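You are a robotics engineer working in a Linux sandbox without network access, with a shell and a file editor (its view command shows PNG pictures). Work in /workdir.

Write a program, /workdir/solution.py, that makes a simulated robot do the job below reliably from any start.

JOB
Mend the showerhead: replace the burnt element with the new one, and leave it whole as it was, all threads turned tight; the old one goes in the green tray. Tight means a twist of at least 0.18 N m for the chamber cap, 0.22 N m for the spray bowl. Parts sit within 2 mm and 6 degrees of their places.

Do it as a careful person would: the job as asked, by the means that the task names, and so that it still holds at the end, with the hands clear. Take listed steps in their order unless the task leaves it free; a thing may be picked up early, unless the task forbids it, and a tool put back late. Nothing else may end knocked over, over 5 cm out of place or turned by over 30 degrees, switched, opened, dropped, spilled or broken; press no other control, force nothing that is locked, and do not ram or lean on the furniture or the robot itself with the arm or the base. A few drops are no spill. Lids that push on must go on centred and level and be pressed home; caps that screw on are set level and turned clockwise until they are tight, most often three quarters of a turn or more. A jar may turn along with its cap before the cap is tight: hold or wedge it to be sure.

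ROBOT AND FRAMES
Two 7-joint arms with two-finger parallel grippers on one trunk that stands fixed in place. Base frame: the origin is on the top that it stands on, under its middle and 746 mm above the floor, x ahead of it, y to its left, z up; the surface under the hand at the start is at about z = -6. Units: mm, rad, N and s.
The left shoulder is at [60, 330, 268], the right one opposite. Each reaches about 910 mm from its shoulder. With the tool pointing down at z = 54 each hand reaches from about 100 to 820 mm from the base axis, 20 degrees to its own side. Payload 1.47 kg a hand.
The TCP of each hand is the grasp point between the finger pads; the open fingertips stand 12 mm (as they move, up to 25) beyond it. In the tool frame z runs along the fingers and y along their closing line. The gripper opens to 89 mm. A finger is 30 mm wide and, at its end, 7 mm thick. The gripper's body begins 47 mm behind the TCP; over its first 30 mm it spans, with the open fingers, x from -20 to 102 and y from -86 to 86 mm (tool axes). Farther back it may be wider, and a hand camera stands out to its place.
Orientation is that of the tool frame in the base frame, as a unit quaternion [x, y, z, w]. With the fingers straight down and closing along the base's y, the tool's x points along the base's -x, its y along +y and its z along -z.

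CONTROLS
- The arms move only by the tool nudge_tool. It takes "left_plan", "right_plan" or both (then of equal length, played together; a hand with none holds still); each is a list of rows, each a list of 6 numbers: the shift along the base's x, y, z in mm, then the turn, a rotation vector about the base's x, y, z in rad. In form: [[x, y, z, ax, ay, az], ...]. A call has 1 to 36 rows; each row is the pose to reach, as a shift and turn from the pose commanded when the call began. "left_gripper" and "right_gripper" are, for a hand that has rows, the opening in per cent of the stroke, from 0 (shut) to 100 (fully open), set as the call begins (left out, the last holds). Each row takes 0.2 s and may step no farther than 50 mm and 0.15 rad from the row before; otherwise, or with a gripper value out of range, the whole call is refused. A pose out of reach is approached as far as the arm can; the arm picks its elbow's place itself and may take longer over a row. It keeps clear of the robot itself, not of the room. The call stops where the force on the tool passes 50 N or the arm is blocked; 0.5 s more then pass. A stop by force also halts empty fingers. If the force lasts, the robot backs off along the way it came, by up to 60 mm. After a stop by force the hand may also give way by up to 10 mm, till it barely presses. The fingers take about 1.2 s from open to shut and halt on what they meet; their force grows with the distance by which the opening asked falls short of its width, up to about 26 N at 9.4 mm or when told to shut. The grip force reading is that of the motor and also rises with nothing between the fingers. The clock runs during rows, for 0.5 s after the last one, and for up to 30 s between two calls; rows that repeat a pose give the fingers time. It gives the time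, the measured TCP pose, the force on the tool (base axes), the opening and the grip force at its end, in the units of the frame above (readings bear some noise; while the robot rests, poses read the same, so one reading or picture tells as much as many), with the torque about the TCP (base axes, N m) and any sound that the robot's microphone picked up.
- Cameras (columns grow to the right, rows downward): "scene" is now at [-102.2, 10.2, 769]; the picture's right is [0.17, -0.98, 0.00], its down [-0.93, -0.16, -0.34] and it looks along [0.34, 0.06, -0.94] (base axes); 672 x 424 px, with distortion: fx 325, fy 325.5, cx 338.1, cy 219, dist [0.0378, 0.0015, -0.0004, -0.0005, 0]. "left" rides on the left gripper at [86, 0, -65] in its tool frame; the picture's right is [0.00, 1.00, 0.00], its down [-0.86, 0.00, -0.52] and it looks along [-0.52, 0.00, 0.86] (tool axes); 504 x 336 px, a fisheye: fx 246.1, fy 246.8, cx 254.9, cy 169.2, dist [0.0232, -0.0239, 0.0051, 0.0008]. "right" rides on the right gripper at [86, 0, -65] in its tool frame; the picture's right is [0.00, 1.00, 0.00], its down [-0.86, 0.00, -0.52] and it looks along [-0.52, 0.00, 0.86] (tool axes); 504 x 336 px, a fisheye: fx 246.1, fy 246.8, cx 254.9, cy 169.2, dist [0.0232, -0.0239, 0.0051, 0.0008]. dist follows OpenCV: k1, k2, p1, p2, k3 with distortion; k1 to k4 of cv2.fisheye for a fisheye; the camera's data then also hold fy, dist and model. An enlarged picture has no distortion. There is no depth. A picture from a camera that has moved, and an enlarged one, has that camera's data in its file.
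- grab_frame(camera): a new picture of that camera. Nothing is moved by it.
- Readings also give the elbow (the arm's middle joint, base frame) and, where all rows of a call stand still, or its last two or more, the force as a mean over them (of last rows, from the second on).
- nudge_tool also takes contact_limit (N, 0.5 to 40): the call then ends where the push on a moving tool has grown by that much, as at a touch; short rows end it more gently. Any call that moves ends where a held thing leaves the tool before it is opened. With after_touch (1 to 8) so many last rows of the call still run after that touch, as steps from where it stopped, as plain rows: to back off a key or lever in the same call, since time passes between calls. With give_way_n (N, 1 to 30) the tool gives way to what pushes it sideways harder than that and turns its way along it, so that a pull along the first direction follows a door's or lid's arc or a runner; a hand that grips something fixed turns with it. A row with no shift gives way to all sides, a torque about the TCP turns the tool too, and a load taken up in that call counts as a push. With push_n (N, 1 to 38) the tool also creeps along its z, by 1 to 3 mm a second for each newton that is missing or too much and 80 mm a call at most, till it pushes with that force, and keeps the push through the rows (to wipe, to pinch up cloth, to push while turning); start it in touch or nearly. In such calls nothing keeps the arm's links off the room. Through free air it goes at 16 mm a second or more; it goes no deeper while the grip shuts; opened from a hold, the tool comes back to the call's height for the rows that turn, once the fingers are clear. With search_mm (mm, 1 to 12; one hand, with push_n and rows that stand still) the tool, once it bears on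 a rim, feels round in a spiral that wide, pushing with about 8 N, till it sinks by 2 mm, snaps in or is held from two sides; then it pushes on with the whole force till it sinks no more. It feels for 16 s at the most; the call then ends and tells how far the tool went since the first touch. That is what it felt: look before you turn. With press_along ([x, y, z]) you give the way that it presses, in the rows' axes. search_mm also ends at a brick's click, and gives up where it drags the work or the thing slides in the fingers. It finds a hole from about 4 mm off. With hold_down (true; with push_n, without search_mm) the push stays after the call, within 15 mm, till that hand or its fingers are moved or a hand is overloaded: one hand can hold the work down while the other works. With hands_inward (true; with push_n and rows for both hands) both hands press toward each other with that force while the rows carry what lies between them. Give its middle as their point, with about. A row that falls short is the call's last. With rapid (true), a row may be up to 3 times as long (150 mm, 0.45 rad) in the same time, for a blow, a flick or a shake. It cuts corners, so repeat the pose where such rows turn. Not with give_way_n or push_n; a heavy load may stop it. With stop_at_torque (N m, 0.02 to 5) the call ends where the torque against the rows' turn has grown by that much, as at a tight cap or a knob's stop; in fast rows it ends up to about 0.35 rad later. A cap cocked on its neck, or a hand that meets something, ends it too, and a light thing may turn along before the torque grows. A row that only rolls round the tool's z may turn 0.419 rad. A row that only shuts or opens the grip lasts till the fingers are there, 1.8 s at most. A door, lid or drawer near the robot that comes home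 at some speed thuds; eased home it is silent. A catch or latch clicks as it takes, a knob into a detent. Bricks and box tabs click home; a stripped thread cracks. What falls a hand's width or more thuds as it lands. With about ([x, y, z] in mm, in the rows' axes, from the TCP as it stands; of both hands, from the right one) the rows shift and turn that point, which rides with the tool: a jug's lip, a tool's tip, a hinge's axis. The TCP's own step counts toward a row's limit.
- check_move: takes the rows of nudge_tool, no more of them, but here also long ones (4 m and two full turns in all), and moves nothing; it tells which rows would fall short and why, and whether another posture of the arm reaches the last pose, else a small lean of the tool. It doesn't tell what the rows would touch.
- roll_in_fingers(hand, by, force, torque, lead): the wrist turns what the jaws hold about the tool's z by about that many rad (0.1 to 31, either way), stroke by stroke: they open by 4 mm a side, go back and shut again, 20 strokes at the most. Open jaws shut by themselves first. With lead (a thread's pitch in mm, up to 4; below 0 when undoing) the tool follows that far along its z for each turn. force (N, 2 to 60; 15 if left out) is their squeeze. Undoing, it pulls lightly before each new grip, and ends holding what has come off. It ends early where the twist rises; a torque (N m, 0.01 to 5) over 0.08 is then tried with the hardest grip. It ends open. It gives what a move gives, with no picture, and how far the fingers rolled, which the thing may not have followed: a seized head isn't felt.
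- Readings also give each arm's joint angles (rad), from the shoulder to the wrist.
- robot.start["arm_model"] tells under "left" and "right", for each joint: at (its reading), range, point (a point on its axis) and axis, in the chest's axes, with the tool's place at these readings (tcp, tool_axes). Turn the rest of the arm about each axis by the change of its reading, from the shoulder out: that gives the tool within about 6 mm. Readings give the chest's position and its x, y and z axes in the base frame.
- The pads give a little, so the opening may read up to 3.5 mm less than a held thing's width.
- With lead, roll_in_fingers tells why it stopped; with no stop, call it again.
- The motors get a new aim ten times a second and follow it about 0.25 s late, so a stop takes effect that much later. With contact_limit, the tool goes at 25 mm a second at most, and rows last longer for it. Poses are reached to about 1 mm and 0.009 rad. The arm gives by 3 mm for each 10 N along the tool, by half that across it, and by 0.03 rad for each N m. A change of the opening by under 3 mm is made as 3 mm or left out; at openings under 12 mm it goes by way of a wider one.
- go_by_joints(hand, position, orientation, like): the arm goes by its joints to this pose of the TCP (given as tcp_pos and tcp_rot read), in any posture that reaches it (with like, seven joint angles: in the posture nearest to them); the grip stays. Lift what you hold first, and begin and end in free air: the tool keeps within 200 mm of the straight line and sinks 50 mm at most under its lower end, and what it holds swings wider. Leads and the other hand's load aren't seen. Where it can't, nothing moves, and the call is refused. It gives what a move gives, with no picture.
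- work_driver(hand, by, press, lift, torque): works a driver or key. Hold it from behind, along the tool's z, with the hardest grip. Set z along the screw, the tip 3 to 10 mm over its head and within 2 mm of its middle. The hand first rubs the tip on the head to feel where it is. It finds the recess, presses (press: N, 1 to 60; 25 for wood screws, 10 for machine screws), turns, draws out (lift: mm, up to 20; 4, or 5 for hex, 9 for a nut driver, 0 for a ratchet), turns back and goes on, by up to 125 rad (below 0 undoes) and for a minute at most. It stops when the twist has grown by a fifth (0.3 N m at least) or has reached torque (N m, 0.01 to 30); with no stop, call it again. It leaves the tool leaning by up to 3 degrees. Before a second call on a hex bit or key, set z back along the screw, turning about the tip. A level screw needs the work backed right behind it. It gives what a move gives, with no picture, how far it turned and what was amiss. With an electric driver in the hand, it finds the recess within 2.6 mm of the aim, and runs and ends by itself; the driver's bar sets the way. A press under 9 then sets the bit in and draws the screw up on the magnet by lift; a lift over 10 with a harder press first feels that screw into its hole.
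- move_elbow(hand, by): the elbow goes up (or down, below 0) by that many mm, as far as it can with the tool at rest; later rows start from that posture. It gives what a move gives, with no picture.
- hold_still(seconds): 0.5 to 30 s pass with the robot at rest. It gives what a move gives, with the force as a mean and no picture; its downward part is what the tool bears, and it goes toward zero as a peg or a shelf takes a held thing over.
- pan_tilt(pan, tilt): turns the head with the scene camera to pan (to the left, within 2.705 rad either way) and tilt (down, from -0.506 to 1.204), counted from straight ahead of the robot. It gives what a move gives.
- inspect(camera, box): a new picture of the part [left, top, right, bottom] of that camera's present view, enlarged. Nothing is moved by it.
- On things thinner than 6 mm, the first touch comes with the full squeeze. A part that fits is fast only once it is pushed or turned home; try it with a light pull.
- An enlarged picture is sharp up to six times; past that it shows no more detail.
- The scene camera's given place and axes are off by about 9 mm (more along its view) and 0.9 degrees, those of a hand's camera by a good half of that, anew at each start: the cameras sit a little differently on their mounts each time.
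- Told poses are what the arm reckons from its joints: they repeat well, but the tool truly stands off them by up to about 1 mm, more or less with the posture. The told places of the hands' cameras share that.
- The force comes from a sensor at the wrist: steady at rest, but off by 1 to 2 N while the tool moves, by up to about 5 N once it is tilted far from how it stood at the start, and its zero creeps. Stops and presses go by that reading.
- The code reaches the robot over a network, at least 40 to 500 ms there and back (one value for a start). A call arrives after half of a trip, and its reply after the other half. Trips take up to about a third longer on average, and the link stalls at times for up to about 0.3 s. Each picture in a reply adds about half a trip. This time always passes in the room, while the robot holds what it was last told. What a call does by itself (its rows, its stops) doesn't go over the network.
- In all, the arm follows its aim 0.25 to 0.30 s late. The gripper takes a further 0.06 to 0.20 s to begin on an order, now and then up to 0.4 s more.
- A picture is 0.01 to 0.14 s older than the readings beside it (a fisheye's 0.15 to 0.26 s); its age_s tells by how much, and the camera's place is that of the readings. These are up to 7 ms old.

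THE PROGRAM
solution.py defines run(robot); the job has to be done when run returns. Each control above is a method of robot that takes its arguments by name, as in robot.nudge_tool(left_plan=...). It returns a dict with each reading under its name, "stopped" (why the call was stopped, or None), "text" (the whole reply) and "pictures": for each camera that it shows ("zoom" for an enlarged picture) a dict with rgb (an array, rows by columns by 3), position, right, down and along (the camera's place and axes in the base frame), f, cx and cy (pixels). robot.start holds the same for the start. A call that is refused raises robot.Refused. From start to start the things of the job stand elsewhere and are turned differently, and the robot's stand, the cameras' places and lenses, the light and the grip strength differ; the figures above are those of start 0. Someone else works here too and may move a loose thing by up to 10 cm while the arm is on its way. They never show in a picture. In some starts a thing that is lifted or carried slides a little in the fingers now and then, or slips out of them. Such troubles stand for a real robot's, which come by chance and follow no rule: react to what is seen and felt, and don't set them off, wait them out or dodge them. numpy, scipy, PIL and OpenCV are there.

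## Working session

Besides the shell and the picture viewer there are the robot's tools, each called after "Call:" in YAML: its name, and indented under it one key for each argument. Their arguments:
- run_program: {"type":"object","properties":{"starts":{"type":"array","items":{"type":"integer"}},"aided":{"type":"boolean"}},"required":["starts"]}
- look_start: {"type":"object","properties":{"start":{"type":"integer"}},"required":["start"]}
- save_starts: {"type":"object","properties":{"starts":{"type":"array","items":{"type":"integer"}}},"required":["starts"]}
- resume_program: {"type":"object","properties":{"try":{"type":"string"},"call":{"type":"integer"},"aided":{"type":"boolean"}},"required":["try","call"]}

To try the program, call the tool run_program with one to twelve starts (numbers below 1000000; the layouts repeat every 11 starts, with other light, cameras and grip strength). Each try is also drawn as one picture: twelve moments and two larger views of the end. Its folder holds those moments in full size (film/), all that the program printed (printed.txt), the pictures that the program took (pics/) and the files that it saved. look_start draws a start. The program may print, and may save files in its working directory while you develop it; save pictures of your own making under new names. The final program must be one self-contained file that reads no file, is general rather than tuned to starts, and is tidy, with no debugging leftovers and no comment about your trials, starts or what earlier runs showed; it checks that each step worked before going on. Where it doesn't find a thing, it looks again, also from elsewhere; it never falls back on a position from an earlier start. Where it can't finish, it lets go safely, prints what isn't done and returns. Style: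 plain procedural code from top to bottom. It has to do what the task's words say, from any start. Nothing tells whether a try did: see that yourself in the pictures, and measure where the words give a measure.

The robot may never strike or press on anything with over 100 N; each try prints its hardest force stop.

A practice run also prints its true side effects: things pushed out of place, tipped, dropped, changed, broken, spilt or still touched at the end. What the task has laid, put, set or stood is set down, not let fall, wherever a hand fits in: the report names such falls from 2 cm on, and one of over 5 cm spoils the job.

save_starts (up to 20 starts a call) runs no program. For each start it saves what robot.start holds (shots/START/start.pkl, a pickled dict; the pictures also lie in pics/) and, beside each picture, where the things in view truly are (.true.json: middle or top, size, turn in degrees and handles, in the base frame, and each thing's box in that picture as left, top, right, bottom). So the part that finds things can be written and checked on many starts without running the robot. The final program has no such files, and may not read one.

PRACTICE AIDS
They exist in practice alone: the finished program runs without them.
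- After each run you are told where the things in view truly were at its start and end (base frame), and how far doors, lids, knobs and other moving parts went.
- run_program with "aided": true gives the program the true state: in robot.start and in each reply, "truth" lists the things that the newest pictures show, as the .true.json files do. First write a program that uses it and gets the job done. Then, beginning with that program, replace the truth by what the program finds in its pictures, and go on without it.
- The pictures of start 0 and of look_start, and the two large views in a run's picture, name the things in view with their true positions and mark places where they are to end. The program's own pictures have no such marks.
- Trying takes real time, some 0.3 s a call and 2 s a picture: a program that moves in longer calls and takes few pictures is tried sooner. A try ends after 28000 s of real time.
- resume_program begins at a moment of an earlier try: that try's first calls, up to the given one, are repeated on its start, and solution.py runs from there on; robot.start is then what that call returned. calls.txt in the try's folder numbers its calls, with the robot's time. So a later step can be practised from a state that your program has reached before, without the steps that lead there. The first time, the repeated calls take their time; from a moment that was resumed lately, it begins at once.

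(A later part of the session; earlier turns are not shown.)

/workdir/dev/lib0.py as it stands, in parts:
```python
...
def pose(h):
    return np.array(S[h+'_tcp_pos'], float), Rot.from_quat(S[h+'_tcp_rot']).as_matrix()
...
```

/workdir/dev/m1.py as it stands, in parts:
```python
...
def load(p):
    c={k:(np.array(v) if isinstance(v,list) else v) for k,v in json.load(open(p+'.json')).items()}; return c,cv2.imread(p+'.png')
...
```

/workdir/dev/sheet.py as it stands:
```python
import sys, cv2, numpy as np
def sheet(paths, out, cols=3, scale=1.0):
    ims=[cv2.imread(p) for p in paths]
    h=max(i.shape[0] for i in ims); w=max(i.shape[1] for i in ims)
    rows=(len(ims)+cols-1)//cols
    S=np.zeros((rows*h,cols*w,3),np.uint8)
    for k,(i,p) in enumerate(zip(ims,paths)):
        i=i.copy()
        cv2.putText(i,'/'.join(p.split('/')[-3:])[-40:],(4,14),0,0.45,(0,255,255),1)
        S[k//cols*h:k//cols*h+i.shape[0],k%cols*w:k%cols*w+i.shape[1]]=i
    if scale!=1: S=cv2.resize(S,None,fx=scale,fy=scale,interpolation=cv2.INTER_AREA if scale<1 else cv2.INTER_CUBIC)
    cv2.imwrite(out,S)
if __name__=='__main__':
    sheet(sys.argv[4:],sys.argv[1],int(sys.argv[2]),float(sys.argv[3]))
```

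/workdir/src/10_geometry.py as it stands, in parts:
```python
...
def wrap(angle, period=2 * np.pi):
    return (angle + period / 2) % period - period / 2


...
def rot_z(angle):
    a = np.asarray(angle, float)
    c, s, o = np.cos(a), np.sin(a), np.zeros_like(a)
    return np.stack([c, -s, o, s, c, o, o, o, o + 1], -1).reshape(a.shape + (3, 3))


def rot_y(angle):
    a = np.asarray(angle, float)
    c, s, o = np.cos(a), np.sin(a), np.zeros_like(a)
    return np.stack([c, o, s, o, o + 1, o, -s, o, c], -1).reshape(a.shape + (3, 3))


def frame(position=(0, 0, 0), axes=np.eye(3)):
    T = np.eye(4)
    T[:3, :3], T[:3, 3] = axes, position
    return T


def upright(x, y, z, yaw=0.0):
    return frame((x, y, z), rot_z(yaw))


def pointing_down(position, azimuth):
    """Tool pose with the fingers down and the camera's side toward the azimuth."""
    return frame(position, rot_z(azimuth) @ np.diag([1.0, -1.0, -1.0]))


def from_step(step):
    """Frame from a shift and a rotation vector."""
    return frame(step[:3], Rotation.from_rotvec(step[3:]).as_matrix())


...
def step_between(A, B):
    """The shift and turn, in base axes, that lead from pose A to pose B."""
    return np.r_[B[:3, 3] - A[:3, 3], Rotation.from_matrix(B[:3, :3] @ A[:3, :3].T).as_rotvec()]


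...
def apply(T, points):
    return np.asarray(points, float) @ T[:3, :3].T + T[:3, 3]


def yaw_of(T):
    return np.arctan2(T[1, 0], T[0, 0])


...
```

View /workdir/pics/a.png

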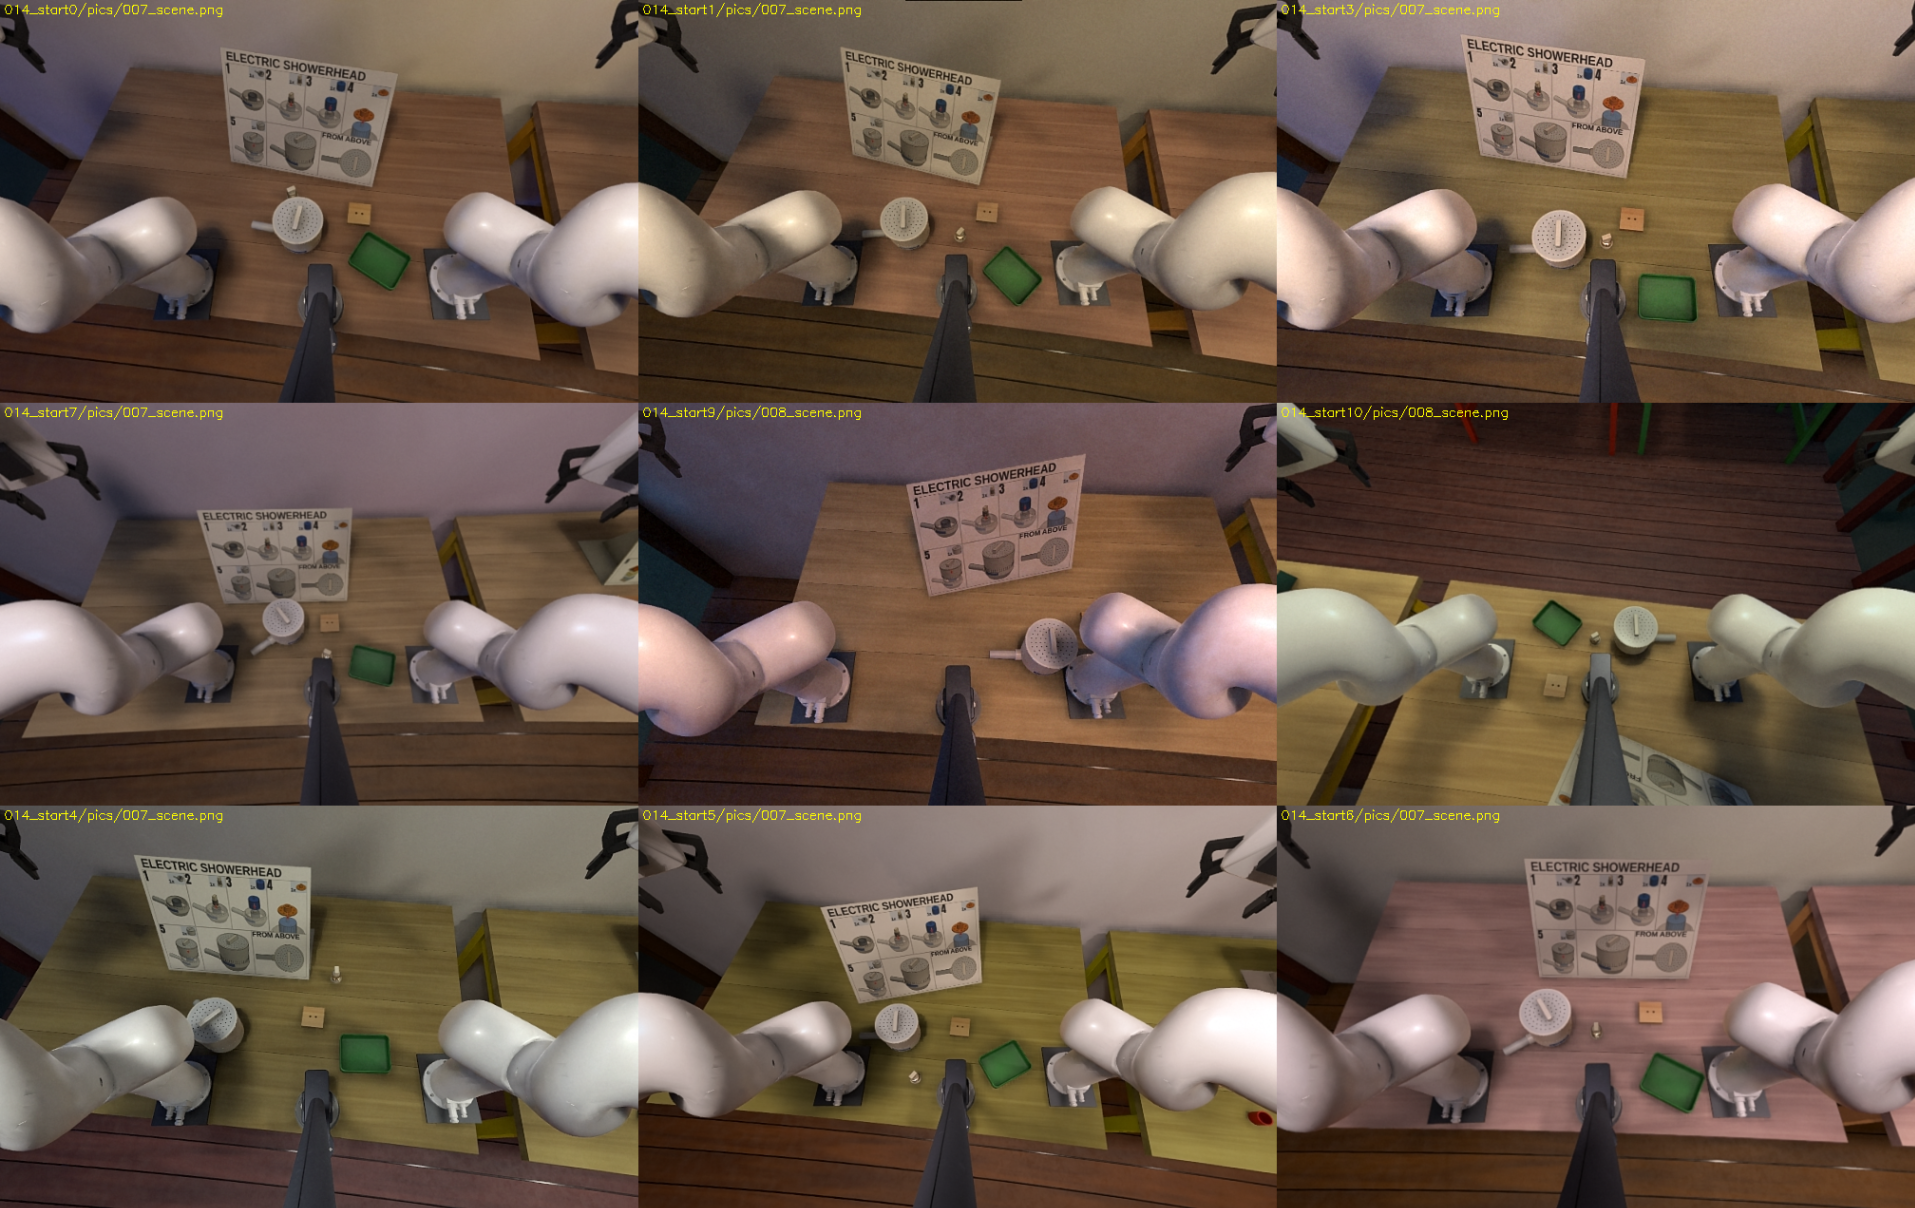

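```bash
cd /workdir && python3 dev/sheet.py pics/a.png 4 0.95 runs/004_start0/pics/003*.png runs/004_start0/pics/007*.png runs/007_start0/pics/088*.png runs/007_start0/pics/091*.png runs/009_start0/pics/133*.png runs/011_start0/pics/{154,155,165}*.png runs/012_start0/pics/{170,175,187,193}*.png; python3 -c "
import pickle
s=pickle.load(open('shots/0/start.pkl','rb'))
print(s.keys()); print(s['arm_model']['right'])"; ls runs/014_start10; cat runs/014_start10/*.txt | tail -30 | cut -c1-250
```

```text
dict_keys(['stopped', 'text', 'clock', 'left_tcp_pos', 'left_tcp_rot', 'left_force', 'left_wrist_torque', 'left_gripper_width', 'left_grasp_force', 'left_joint angles', 'left_elbow', 'right_tcp_pos', 'right_tcp_rot', 'right_force', 'right_wrist_torque', 'right_gripper_width', 'right_grasp_force', 'right_joint angles', 'right_elbow', 'chest position', 'chest axes', 'head pan, tilt', 'pictures', 'arm_model'])
{'at': [0.63024, -0.17261, 0.06231, 1.91148, 0.011, 1.40307, -2.45166], 'range': [[-3.05433, 3.05433], [-2.02458, 2.05949], [-3.05433, 3.05433], [-0.05236, 3.15905], [-3.05433, 3.05433], [-1.65806, 3.10669], [-3.05433, 3.05433]], 'point': [[60.0, -330.0, 0.0], [60.0, -330.0, 0.0], [19.4, -359.6, 288.7], [59.1, -326.6, 297.7], [329.1, -102.8, 316.7], [329.1, -102.8, 316.7], [387.6, -54.5, 219.6]], 'axis': [[0.0, 0.0, 1.0], [-0.5893, 0.8079, 0.0], [-0.1387, -0.1012, 0.9852], [-0.6378, 0.7702, -0.0107], [0.7604, 0.6274, -0.1676], [-0.6364, 0.7714, 0.0001], [-0.0006, -0.0004, -1.0]], 'slides': [False, False, False, False, False, False, False], 'tcp': [387.6, -54.5, 69.8], 'tool_axes': [[-1.0, 0.0001, 0.0006], [0.0001, 1.0, -0.0004], [-0.0006, -0.0004, -1.0]]}
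calls.txt
film
film.png
pics
printed.txt
solution.py
1 1.5 s nudge_tool
2 3.4 s nudge_tool
3 7.4 s go_by_joints
4 11.3 s go_by_joints
5 12.6 s pan_tilt
6 12.9 s grab_frame
7 13.4 s grab_frame
8 13.9 s grab_frame
9 14.3 s inspect
10 14.8 s inspect
11 15.2 s inspect
like [-0.627 -0.555  0.02   2.053  0.01   1.643 -0.013]
like [-0.567 -0.555 -0.02   2.053 -0.01   1.643  0.013]
0.019, 2.056, 0.012, 1.641, -0.014]
right_elbow: [-28.9, -264.0, 544.1]
chest position: [0.1, -0.2, 267.9]
chest axes: [[1.0, 0.0, 0.0], [0.0, 1.0, 0.0], [0.0, 0.0, 1.0]]
head pan, tilt: [0.002, 1.15] dict_keys([])
12.147888898849487
```

View /workdir/pics/a.png

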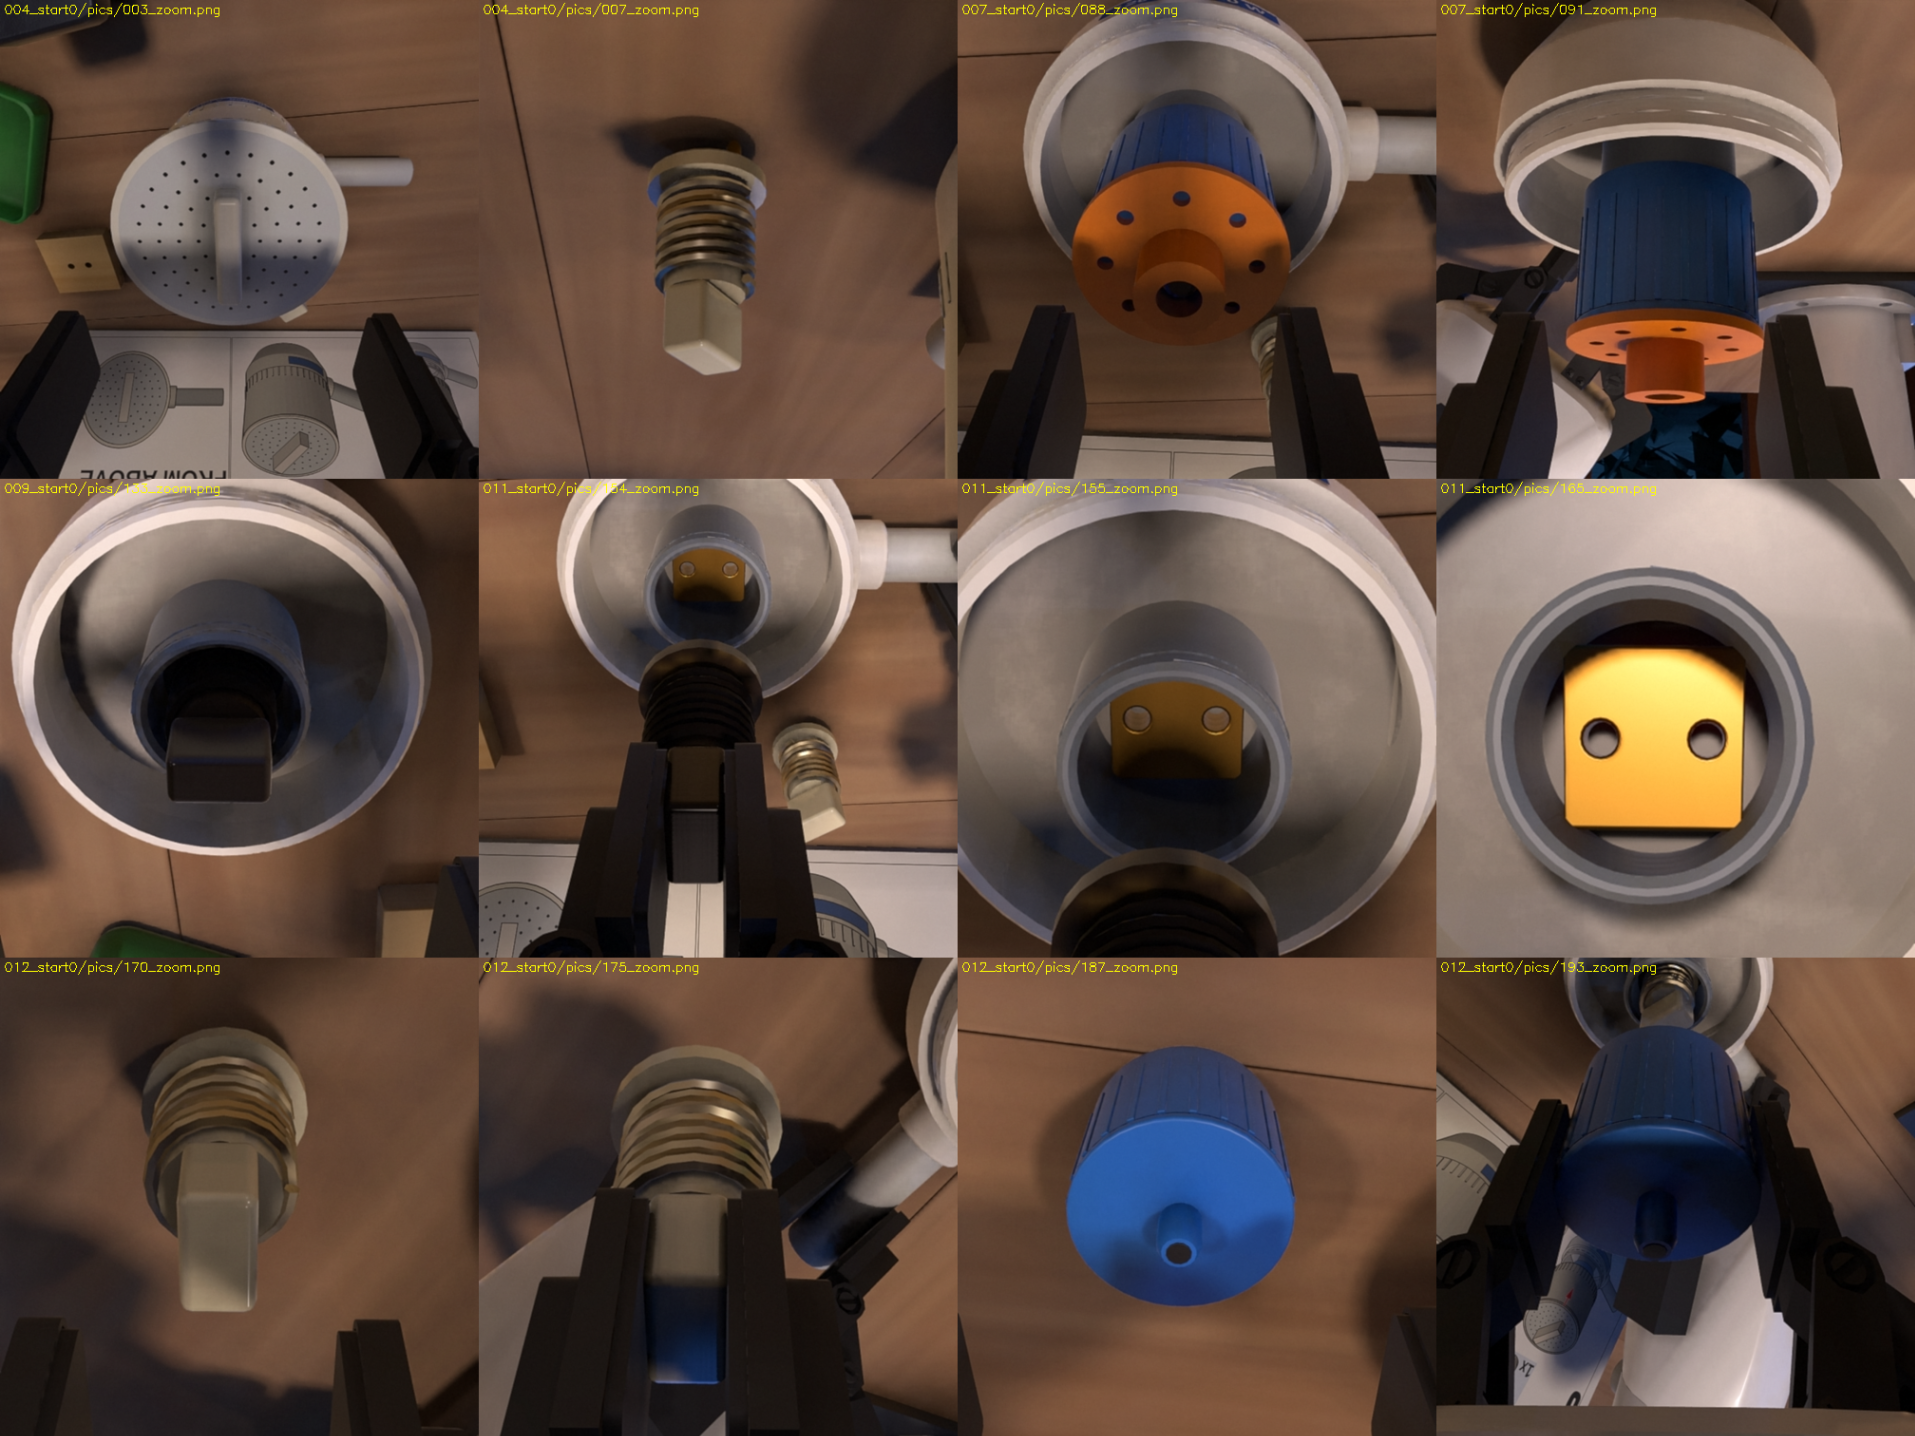

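```bash
cd /workdir && cat > src/00_head.py <<'EOF'
"""Replace the burnt element of an electric showerhead.

One hand holds the body by its pipe. The other takes off the spray bowl, the baffle disc and
the chamber cap, stands the burnt element in the tray, plugs in the new one and puts the parts
back. Things are found by fitting the edges of simple shapes to the pictures.

Units are mm, rad and N. A pose is a 4 x 4 matrix in the base frame.
"""
from itertools import product
from types import SimpleNamespace

import cv2
import numpy as np
from scipy.ndimage import map_coordinates
from scipy.spatial import ConvexHull
from scipy.spatial.distance import cdist
from scipy.spatial.transform import Rotation


EOF
cat > src/20_shapes.py <<'EOF'
# ---------------------------------------------------------------- shapes

def drum(radius, low, high):
    return SimpleNamespace(at=upright(0, 0, (low + high) / 2), round=True,
                           half=np.array([radius, radius, (high - low) / 2]))


def brick(length, width, low, high):
    return SimpleNamespace(at=upright(0, 0, (low + high) / 2), round=False,
                           half=np.array([length / 2, width / 2, (high - low) / 2]))


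def moved(T, solid):
    return SimpleNamespace(at=T @ solid.at, round=solid.round, half=solid.half)


def distance_to(solids, points):
    """Distance from each point to the nearest of the solids, below zero inside one."""
    nearest = np.full(points.shape[:-1], np.inf)
    for solid in solids:
        p = np.abs((points - solid.at[:3, 3]) @ solid.at[:3, :3])
        if solid.round:
            beyond = np.stack([np.hypot(p[..., 0], p[..., 1]), p[..., 2]], -1) - solid.half[1:]
        else:
            beyond = p - solid.half
        outside = np.linalg.norm(np.maximum(beyond, 0), axis=-1)
        nearest = np.minimum(nearest, outside + np.minimum(beyond.max(-1), 0))
    return nearest


# A thing's own frame lies under its middle as it stands. Its x runs along the body's pipe, the
# bowl's rib, the element's tab and the tray's length, and toward the back of the leaflet.
PIPE = frame((0, 0, 24.5), rot_y(np.pi / 2))
PAGE = frame((-90, 0, 5), rot_y(0.517))
ELEMENT = [drum(10, 0, 9), drum(16, 9, 12), drum(13.5, 12, 44), brick(22, 12, 44, 62)]
SOLIDS = {
    'body': [drum(54, 0, 45), drum(52, 45, 55), drum(22, 55, 62), moved(PIPE, drum(11, 54, 131))],
    'bowl': [drum(59, 0, 75), brick(60, 12, 75, 89)],
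    'cap': [drum(26, 0, 43), drum(5, 43, 55)],
    'disc': [drum(28, 0, 3), drum(11, 3, 17)],
    'old element': ELEMENT,
    'new element': ELEMENT,
    'tray': [brick(130, 100, 0, 28)],
    'block': [brick(60, 60, 0, 14)],
    'leaflet': [moved(PAGE, brick(6, 420, 0, 300)),
                moved(frame((95, 0, 0), rot_y(-0.14)), brick(6, 420, 0, 265))],
}
MOUNT_HEIGHT = {'bowl': 45.0, 'disc': 95.0, 'cap': 52.0, 'old element': 27.0, 'new element': 27.0}


def solids_of(things, but=()):
    return [moved(T, solid) for name, T in things.items() if name not in but for solid in SOLIDS[name]]


def surface_points(name):
    """Points round the rims and the waist of each of a thing's solids."""
    a = np.linspace(0, 2 * np.pi, 16, endpoint=False)
    ring = np.c_[np.cos(a), np.sin(a)]
    square = ring / np.abs(ring).max(1, keepdims=True)
    return np.vstack([apply(s.at, np.c_[ring if s.round else square, np.full(len(a), level)] * s.half)
                      for s in SOLIDS[name] for level in ((-1, 0, 1) if s.half[2] > 20 else (-1, 1))])


EOF
cat > src/30_arm.py <<'EOF'
# ---------------------------------------------------------------- model of the arms

HANDS = ('left', 'right')
OTHER = {'left': 'right', 'right': 'left'}
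SHOULDER = {'left': np.array([60.0, 330, 268]), 'right': np.array([60.0, -330, 268])}
JOINT_SENSE = {'left': np.array([-1.0, 1, -1, 1, -1, 1, -1]), 'right': np.ones(7)}
JOINT_LOW = np.array([-3.054, -2.024, -3.054, -0.052, -3.054, -1.658, -3.054])
JOINT_HIGH = np.array([3.054, 2.059, 3.054, 3.159, 3.054, 3.106, 3.054])
UPPER_ARM = np.array([52.5, 0, 293])
FOREARM = np.array([-77.5, 0, 342.5])
WRIST_TO_TCP = np.array([-76, 0, 246.8])
ROLL_LIMIT = 2.8
TRUNK = [drum(48, 0, 100), moved(upright(-14, 0, 0), brick(172, 52, 96, 122)),
         moved(frame((-15, 0, 120), rot_y(-0.196)), brick(38, 38, 0, 620))]
ARM_FEET = [moved(upright(*SHOULDER[hand][:2], 0), solid) for hand in HANDS
            for solid in (drum(64, -10, 30), drum(50, 30, 200),
                          moved(upright(-25, 0, 0), brick(170, 136, -10, 6)))]

# Balls (x, y, z, radius) that cover each link of the right arm, from the shoulder to the tool.
LINK_BALLS = [np.array(balls, float) for balls in (
    [(0, -15, 0, 62), (0, 65, 0, 58), (0, 65, 80, 58), (0, 55, 140, 58), (0, 0, 150, 55)],
    [(10, 0, 220, 55), (52, 25, 293, 55)],
    [(0, -65, 0, 52), (-50, -55, 60, 52), (-77, -10, 130, 50), (-77, 0, 200, 48)],
    [(0, -15, -100, 45), (0, -55, -55, 35), (0, -55, 0, 40)],
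    [(0, 15, 0, 45), (-76, 0, 0, 45), (-76, 0, 60, 45)],
    [(0, 0, -130, 45), (0, 20, -90, 35), (0, -20, -90, 35), (55, 0, -88, 24), (90, 0, -70, 24)])]
NEAR_SHOULDER, PAST_WRIST, FINGERS = slice(0, 6), slice(13, None), slice(-6, None)


def link_frames(hand, postures):
    """Origins and axes of the links, the tool last, for each of the postures."""
    q = np.atleast_2d(postures).T
    shoulder = np.tile(SHOULDER[hand], (q.shape[1], 1))
    R2 = rot_z(q[0]) @ rot_y(q[1])
    R3 = R2 @ rot_z(q[2])
    R4 = R3 @ rot_y(q[3])
    R5 = R4 @ rot_z(q[4])
    R6 = R5 @ rot_y(q[5])
    elbow = shoulder + R3 @ UPPER_ARM
    wrist = elbow + R4 @ FOREARM
    return [(shoulder, R2), (shoulder, R3), (elbow, R4), (wrist, R5), (wrist, R6),
            (wrist + R6 @ WRIST_TO_TCP, R6 @ rot_z(q[6] + np.pi))]


def tool_poses(hand, postures):
    return [frame(p, R) for p, R in zip(*link_frames(hand, postures)[-1])]


def tool_balls(opening):
    fingers = [(0, side * (opening / 2 + y), z, radius) for side in (1, -1)
               for y, z, radius in ((2, 8, 14), (9, -18, 17), (22, -45, 22))]
    return np.vstack([LINK_BALLS[-1], fingers])


def arm_balls(hand, postures, opening):
    """Centres (posture, ball, xyz) and radii of the balls that cover an arm."""
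    balls = LINK_BALLS[:-1] + [tool_balls(opening)]
    mirror = np.array([1, JOINT_SENSE[hand][0], 1])
    centres = [origin[:, None] + np.einsum('nij,bj->nbi', R, link[:, :3] * mirror)
               for (origin, R), link in zip(link_frames(hand, postures), balls)]
    return np.concatenate(centres, 1), np.vstack(balls)[:, 3]


def elbow_angle(span):
    """The elbow's angle that puts the wrist that far from the shoulder, NaN out of reach."""
    upper, fore = np.linalg.norm(UPPER_ARM), np.linalg.norm(FOREARM)
    straight = np.arctan2(UPPER_ARM[0], UPPER_ARM[2]) - np.arctan2(FOREARM[0], FOREARM[2])
    with np.errstate(invalid='ignore'):
        return straight + np.arccos((span ** 2 - upper ** 2 - fore ** 2) / (2 * upper * fore))


def postures_for(hand, T, count=60):
    """Postures within the joints' ranges that put the tool at a pose."""
    q7 = np.linspace(-3, 3, count)
    R6 = T[:3, :3] @ rot_z(np.pi - q7)
    span = T[:3, 3] - R6 @ WRIST_TO_TCP - SHOULDER[hand]
    q4 = elbow_angle(np.linalg.norm(span, axis=1))
    span4, span6 = rot_y(-q4) @ UPPER_ARM + FOREARM, np.einsum('nji,nj->ni', R6, span)
    with np.errstate(invalid='ignore'):
        bend = np.arccos(span4[:, 2] / np.hypot(span6[:, 0], span6[:, 2]))
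    found = []
    for wrist, shoulder in product((1, -1), repeat=2):
        q6 = wrap(wrist * bend - np.arctan2(span6[:, 0], span6[:, 2]))
        span5 = np.einsum('nij,nj->ni', rot_y(q6), span6)
        q5 = wrap(np.arctan2(0, span4[:, 0]) - np.arctan2(span5[:, 1], span5[:, 0]))
        R3 = R6 @ rot_y(-q6) @ rot_z(-q5) @ rot_y(-q4)
        q1 = np.arctan2(shoulder * R3[:, 1, 2], shoulder * R3[:, 0, 2])
        q2 = shoulder * np.arccos(np.clip(R3[:, 2, 2], -1, 1))
        q3 = np.arctan2(shoulder * R3[:, 2, 1], -shoulder * R3[:, 2, 0])
        found.append(np.c_[q1, q2, q3, q4, q5, q6, q7])
    found = np.vstack(found)
    return found[joint_room(found) > 0]


def joint_room(postures):
    """Each posture's least distance from the end of a joint's range."""
    return np.nan_to_num(np.minimum(postures - JOINT_LOW, JOINT_HIGH - postures).min(-1), nan=-1)


def bearing_of(hand, position):
    offset = np.asarray(position)[..., :2] - SHOULDER[hand][:2]
    return np.arctan2(offset[..., 1], offset[..., 0])


def station_of(hand, T):
    """A station is x, y, z and roll of a tool that points down; at roll 0 the camera is outermost."""
    return np.r_[T[:3, 3], wrap(yaw_of(T) - bearing_of(hand, T[:3, 3]))]


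def pose_at(hand, station):
    return pointing_down(station[:3], bearing_of(hand, station) + station[3])


def upright_postures(hand, stations):
    """The postures at these stations that have the whole arm in one upright plane."""
    s = np.atleast_2d(stations)
    out = np.linalg.norm(s[:, :2] - SHOULDER[hand][:2], axis=1) + WRIST_TO_TCP[0]
    up = s[:, 2] + WRIST_TO_TCP[2] - SHOULDER[hand][2]
    q4 = elbow_angle(np.hypot(out, up))
    span = UPPER_ARM + rot_y(q4) @ FOREARM
    q2 = np.arctan2(out, up) - np.arctan2(span[:, 0], span[:, 2])
    return np.c_[bearing_of(hand, s), q2, 0 * out, q4, 0 * out, np.pi - q2 - q4, -s[:, 3]]


EOF
cat > dev/layouts.py <<'EOF'
import glob, json, re
def pose_from_truth(t):
    """truth entry -> (name, pose) for upright things"""
    n=t['name']; 
    if 'centre' not in t: return None,None
    c=np.array(t['centre'],float); y=np.radians(t['yaw']); z=t['foot_top_z'][0]
    if n=='showerhead body':
        d=y+np.pi; return 'body',upright(c[0]-38.5*np.cos(d),c[1]-38.5*np.sin(d),z,wrap(d))
    m={'spray bowl':('bowl',np.pi/2),'chamber cap':('cap',0),'baffle disc':('disc',0),'burnt element':('old element',np.pi/2),'new element':('new element',np.pi/2),'tray':('tray',0),'small wooden block':('block',0),'showerhead leaflet':('leaflet',np.pi/2)}
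    if n not in m: return None,None
    return m[n][0],upright(c[0],c[1],z,wrap(y+m[n][1]))
def layout(s):
    th={}
    for k in (s,s+11,s-11):
        for f in glob.glob(f'shots/{k}/pics/*.true.json'):
            for t in json.load(open(f))['things']:
                n,T=pose_from_truth(t)
                if n and n not in th: th[n]=T
    return th
EOF
cat > dev/t1.py <<'EOF'
import glob
for f in sorted(glob.glob('src/*.py')): exec(open(f).read())
exec(open('dev/layouts.py').read())
np.set_printoptions(precision=1, suppress=True, linewidth=200)
for s in (0,11,1,12,9,10):
    th={}
    for f in glob.glob(f'shots/{s}/pics/*.true.json'):
        for t in json.load(open(f))['things']:
            n,T=pose_from_truth(t)
            if n: th[n]=T
    print(s,{n:(*T[:3,3].round().astype(int).tolist(),round(np.degrees(yaw_of(T)))) for n,T in th.items()})
st=np.array([[200,50,100,1.0]])
for h in HANDS:
    q=upright_postures(h,st); print(q,tool_poses(h,q)[0]-pose_at(h,st[0]))
    Q=postures_for(h,pose_at(h,st[0])); print(len(Q),max(np.abs(T-pose_at(h,st[0])).max() for T in tool_poses(h,Q)))
EOF
python3 dev/t1.py
```

```text
0 {'body': (176, 52, -6, 78), 'new element': (287, 79, -6, -65), 'bowl': (176, 53, 39, -12), 'leaflet': (458, 41, -6, -12), 'block': (236, -103, -6, -97), 'tray': (107, -146, -6, -124)}
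11 {'body': (176, 52, -6, 78), 'new element': (287, 79, -6, -65), 'bowl': (176, 53, 39, -12), 'leaflet': (458, 41, -6, -12), 'block': (236, -103, -6, -97), 'tray': (107, -146, -6, -124)}
1 {'body': (161, 131, -2, 93), 'new element': (149, -9, -2, -40), 'bowl': (162, 130, 43, 3), 'leaflet': (465, 109, -2, -15), 'block': (224, -88, -2, -97)}
12 {'body': (161, 131, -5, 93), 'new element': (149, -9, -5, -40), 'bowl': (162, 130, 40, 3), 'leaflet': (465, 109, -5, -15), 'block': (224, -88, -5, -97)}
9 {'body': (121, -211, -5, 89), 'new element': (229, -469, -5, 138), 'bowl': (121, -211, 40, -1), 'leaflet': (433, -107, -5, 12)}
10 {'body': (147, -94, -7, -90), 'new element': (140, 18, -7, 122), 'bowl': (147, -93, 38, -180)}
[[-1.1 -0.3  0.   2.8  0.   0.7 -1. ]] [[ 0.  0.  0.  0.]
 [ 0.  0. -0. -0.]
 [ 0.  0.  0.  0.]
 [ 0.  0.  0.  0.]]
74 2.8421709430404007e-13
[[ 1.2 -0.   0.   2.5  0.   0.7 -1. ]] [[-0. -0.  0.  0.]
 [ 0.  0.  0.  0.]
 [ 0.  0.  0. -0.]
 [ 0.  0.  0.  0.]]
72 7.389644451905042e-13
```

```bash
cd /workdir && cat > src/40_plan.py <<'EOF'
# ---------------------------------------------------------------- planning

WIDE_GAP = 25.0
HOLD_OPENING = 40.0
ROLLS = np.linspace(-ROLL_LIMIT, ROLL_LIMIT, 15)
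ROLLS_PER_STROKE = 10


def ball_gaps(centres, radii, other_centres, other_radii):
    """Gap between each of the one set of postures and each of the other."""
    d = cdist(centres.reshape(-1, 3), other_centres.reshape(-1, 3))
    d = (d.reshape(-1, *other_centres.shape[:2]) - other_radii).min(2)
    return (d.reshape(*centres.shape[:2], -1) - radii[:, None]).min(1)


def room_gaps(hand, postures, opening, solids, table):
    """For each posture the arm's gap to the solids, the table, the trunk and itself."""
    centres, radii = arm_balls(hand, np.nan_to_num(postures), opening)
    gaps = distance_to(solids + TRUNK, centres) - radii
    far, near = centres[:, PAST_WRIST], centres[:, NEAR_SHOULDER]
    own = (np.linalg.norm(far[:, :, None] - near[:, None], axis=-1) - radii[NEAR_SHOULDER]).min(2)
    own = np.minimum(own, distance_to(ARM_FEET, far)) - radii[PAST_WRIST]
    above = (centres[..., 2] - radii - table)[:, :FINGERS.start] + 8
    return np.where(joint_room(postures) > 0.04, np.c_[gaps, own, above].min(1), -np.inf)


def hold_pose(body, out, side):
    """Tool pose on the pipe, leaning out from the bowl and to one side, its tips just off the table."""
    past_axis = ((21 - (HOLD_OPENING / 2 + 6) * abs(np.sin(side))) / np.cos(side) - 15 * np.sin(out))
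    lean = from_step([108, 0, PIPE[2, 3], side, 0, 0]) @ frame(axes=rot_y(out))
    return body @ lean @ pointing_down((0, 0, 25 - min(past_axis / np.cos(out), 14)), 0)


def slide_path(start, goal):
    """Poses of the showerhead on its way over the table."""
    step = step_between(start, goal)
    shares = np.linspace(0, 1, 2 + int(max(np.linalg.norm(step[:3]) / 8, abs(step[5]) / 0.07)))
    return [upright(*(start[:3, 3] + s * step[:3]), yaw_of(start) + s * step[5]) for s in shares]


def best_hold(w, worker, body):
    """The roomiest way to hold the body at this pose while the worker turns above it."""
    holder, solids = OTHER[worker], solids_of(w.things, but=MOUNTED + ('body',))
    heights = (RIB_GRIP + MOUNT_HEIGHT['bowl'], CAP_GRIP + MOUNT_HEIGHT['cap'], 220)
    turning = upright_postures(worker, [(*body[:2, 3], w.table + z, roll)
                                        for roll, z in product(ROLLS, heights)])
    turning_gaps = room_gaps(worker, turning, 70, solids, w.table).reshape(len(ROLLS), -1).min(1)
    strokes = np.arange(len(ROLLS) - ROLLS_PER_STROKE + 1)[:, None] + np.arange(ROLLS_PER_STROKE)
    best = None
    if turning_gaps[strokes].min(1).max() < 0:
        return best
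    sweep = arm_balls(worker, np.nan_to_num(turning), 70)
    solids.append(moved(body, drum(50, 45, 220)))
    for out, side in product(np.radians([10, 20, 30]), np.radians([0, -15, 15, -30, 30])):
        postures = postures_for(holder, hold_pose(body, out, side), 40)
        postures = postures[(joint_room(postures) > 0.12) & (np.abs(postures[:, 2]) < 1.3)
                            & (np.abs(postures[:, 4]) < 1.6) & (postures[:, 5] > 0.25)]
        if not len(postures):
            continue
        gaps = room_gaps(holder, postures, HOLD_OPENING, solids, w.table)
        postures, gaps = postures[gaps > 0], gaps[gaps > 0]
        if not len(postures):
            continue
        between = ball_gaps(*arm_balls(holder, postures, HOLD_OPENING), *sweep)
        between = np.minimum(between.reshape(len(postures), len(ROLLS), -1).min(2), turning_gaps)
        gaps = np.minimum(between[:, strokes].min(2), gaps[:, None])
        merit = np.minimum(gaps, WIDE_GAP) - (4 * np.abs(postures[:, 2:3]) + 6 * abs(side))
        i, j = np.unravel_index(merit.argmax(), merit.shape)
        if best is None or merit[i, j] > best.merit:
            best = SimpleNamespace(merit=merit[i, j], gap=gaps[i, j], worker=worker, body=body, lean=(out, side),
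                                   posture=postures[i], rolls=ROLLS[strokes[j, [0, -1]]])
    return best


EOF
cat > dev/t2.py <<'EOF'
import glob,time
for f in sorted(glob.glob('src/*.py')): exec(open(f).read())
exec(open('dev/layouts.py').read())
np.set_printoptions(precision=2, suppress=True, linewidth=200)
MOUNTED=('bowl',); RIB_GRIP=102; CAP_GRIP=42
def world(s):
    th=layout(s); z=th['body'][2,3]
    if s==9: th['tray']=upright(90,-531,z,-1.3); th['block']=upright(209,-362,z,0)
    if s==10: th['tray']=upright(193,136,z,0.9); th['block']=upright(10,130,z,0); th['leaflet']=upright(-230,-60,z,2.9)
    if 'tray' not in th: th['tray']=upright(*{1:(42,-146),2:(60,-163),3:(8,-147),4:(139,-124),5:(86,-144),6:(50,-175),7:(74,-152),8:(85,-127)}[s],z,1.5)
    return SimpleNamespace(things=th,table=z)
if __name__=='__main__':
  for s in range(11):
    w=world(s); b=w.things['body']; t=time.time()
    for worker in HANDS:
        out=[]
        for d in range(-180,180,15):
            h=best_hold(w,worker,b@upright(0,0,0,np.radians(d)))
            out.append('  .' if h is None or h.gap<0 else f'{h.gap:3.0f}')
            if d==0: out[-1]='['+out[-1]+']'
        print(f'{s:2d}',worker[0],' '.join(out),f'{time.time()-t:.1f}')
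EOF
python3 dev/t2.py
```

```text
 0 l  13   4  13  15   .   .   .   .   .   .  15  28 [ 17]   7   .  10  11   6   3   .   .   .   .   . 0.6
 0 r  15   3  14  15   3   3   .   .   .   .  21  23 [ 26]  27   .   8  31   2   .   .   .   .   .   3 1.2
 1 l   .  17  26   6   2  10  20  26  28  29  37  20 [  .]   .   .  25  27  17  21  18   .   .   .   0 0.6
 1 r   .   7  14   4   .   .  10  12  25  27  27  33 [  .]   .   .   .  37  37  16  15   .   .   .   . 1.1
 2 l   .  13  13  13  13   5   5  13  12  13  13  13 [ 13]  13   .  11  11  13  12  10   .   .   .   . 0.6
 2 r   5  12  12  13  13  13  10   4  13  13  13  13 [ 13]   .   .   .  13  12  12  10   .   .   .   . 1.1
 3 l   .   .   6  13  13  13  12  13  13  12  12  12 [ 12]   .  13  13  13  13  13   .   .   .   .   . 0.7
 3 r   .   .   6  13  13  13  13  13  13  13  13  13 [  .]   .   .  13  13  12  13   .   .   .   .   . 1.2
 4 l   .   .   .   .   .   .   .   .   .   .   .   . [  .]   .   .   .   .   .   .   .   .   .   .   . 0.0
 4 r   .   .   .   0   .   .   .   .   .   .   .   0 [  0]   1   3   1   1   .   .   .   .   .   .   . 0.6
 5 l   .   .   .   .   .   .   .   .   .   .   .   . [  .]   .   .   .   .   .   .   .   .   .   .   . 0.0
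 5 r   1  12   4  12   .   .   .   .   .   .  18  22 [ 31]   .   .   .  19   .   .   1   .   .  11   0 0.5
 6 l  25   1   .   .   .   6  23  14  20  17   .   . [  .]  10  27  21  24  13   .   .   .   .   .   8 0.6
 6 r  21   7   .   .   .  17  33  26  23  25  27   . [  .]   .  38  37  23   5   .   .   .   .   .   7 1.0
 7 l   .   .   .   .   .   .   .   .   3   3   .   . [  5]  30  24  19  17   .   .   .   2   .   .   6 0.5
 7 r   .   .   .   .   .   .   .   .   5  19  16   . [  .]  38  29  23  16   .   .   1   3   .   .   6 0.9
 8 l   .   .   .   .   .   .   .   .   .   .   .   . [  .]   .   .   .   .   .   .   .   .   .   .   . 0.0
 8 r   .   .   .   .   .   .   .   .   5  26  25   . [  .]   .   .  18  25  25  26  23   3   .   .   . 0.4
 9 l   .   .   .   .   .   .   .   .   .   .   .   . [  .]   .   .   .   .   .   .   .   .   .   .   . 0.0
 9 r   .   .   .   .   .   .   .   .   .   .   .   . [  .]   .   .   .   .   .   .   .   .   .   .   . 0.1
10 l   .   .   .   .   .   .   .  18  24  24   .   . [  2]  24  24  23  24  24  24  24  23  24  24   . 0.5
10 r   .   .   .   .   .   .  17  16  14  15   0   . [ 12]  19  23  23  23  23  23  23  22  23  23   . 1.2
```

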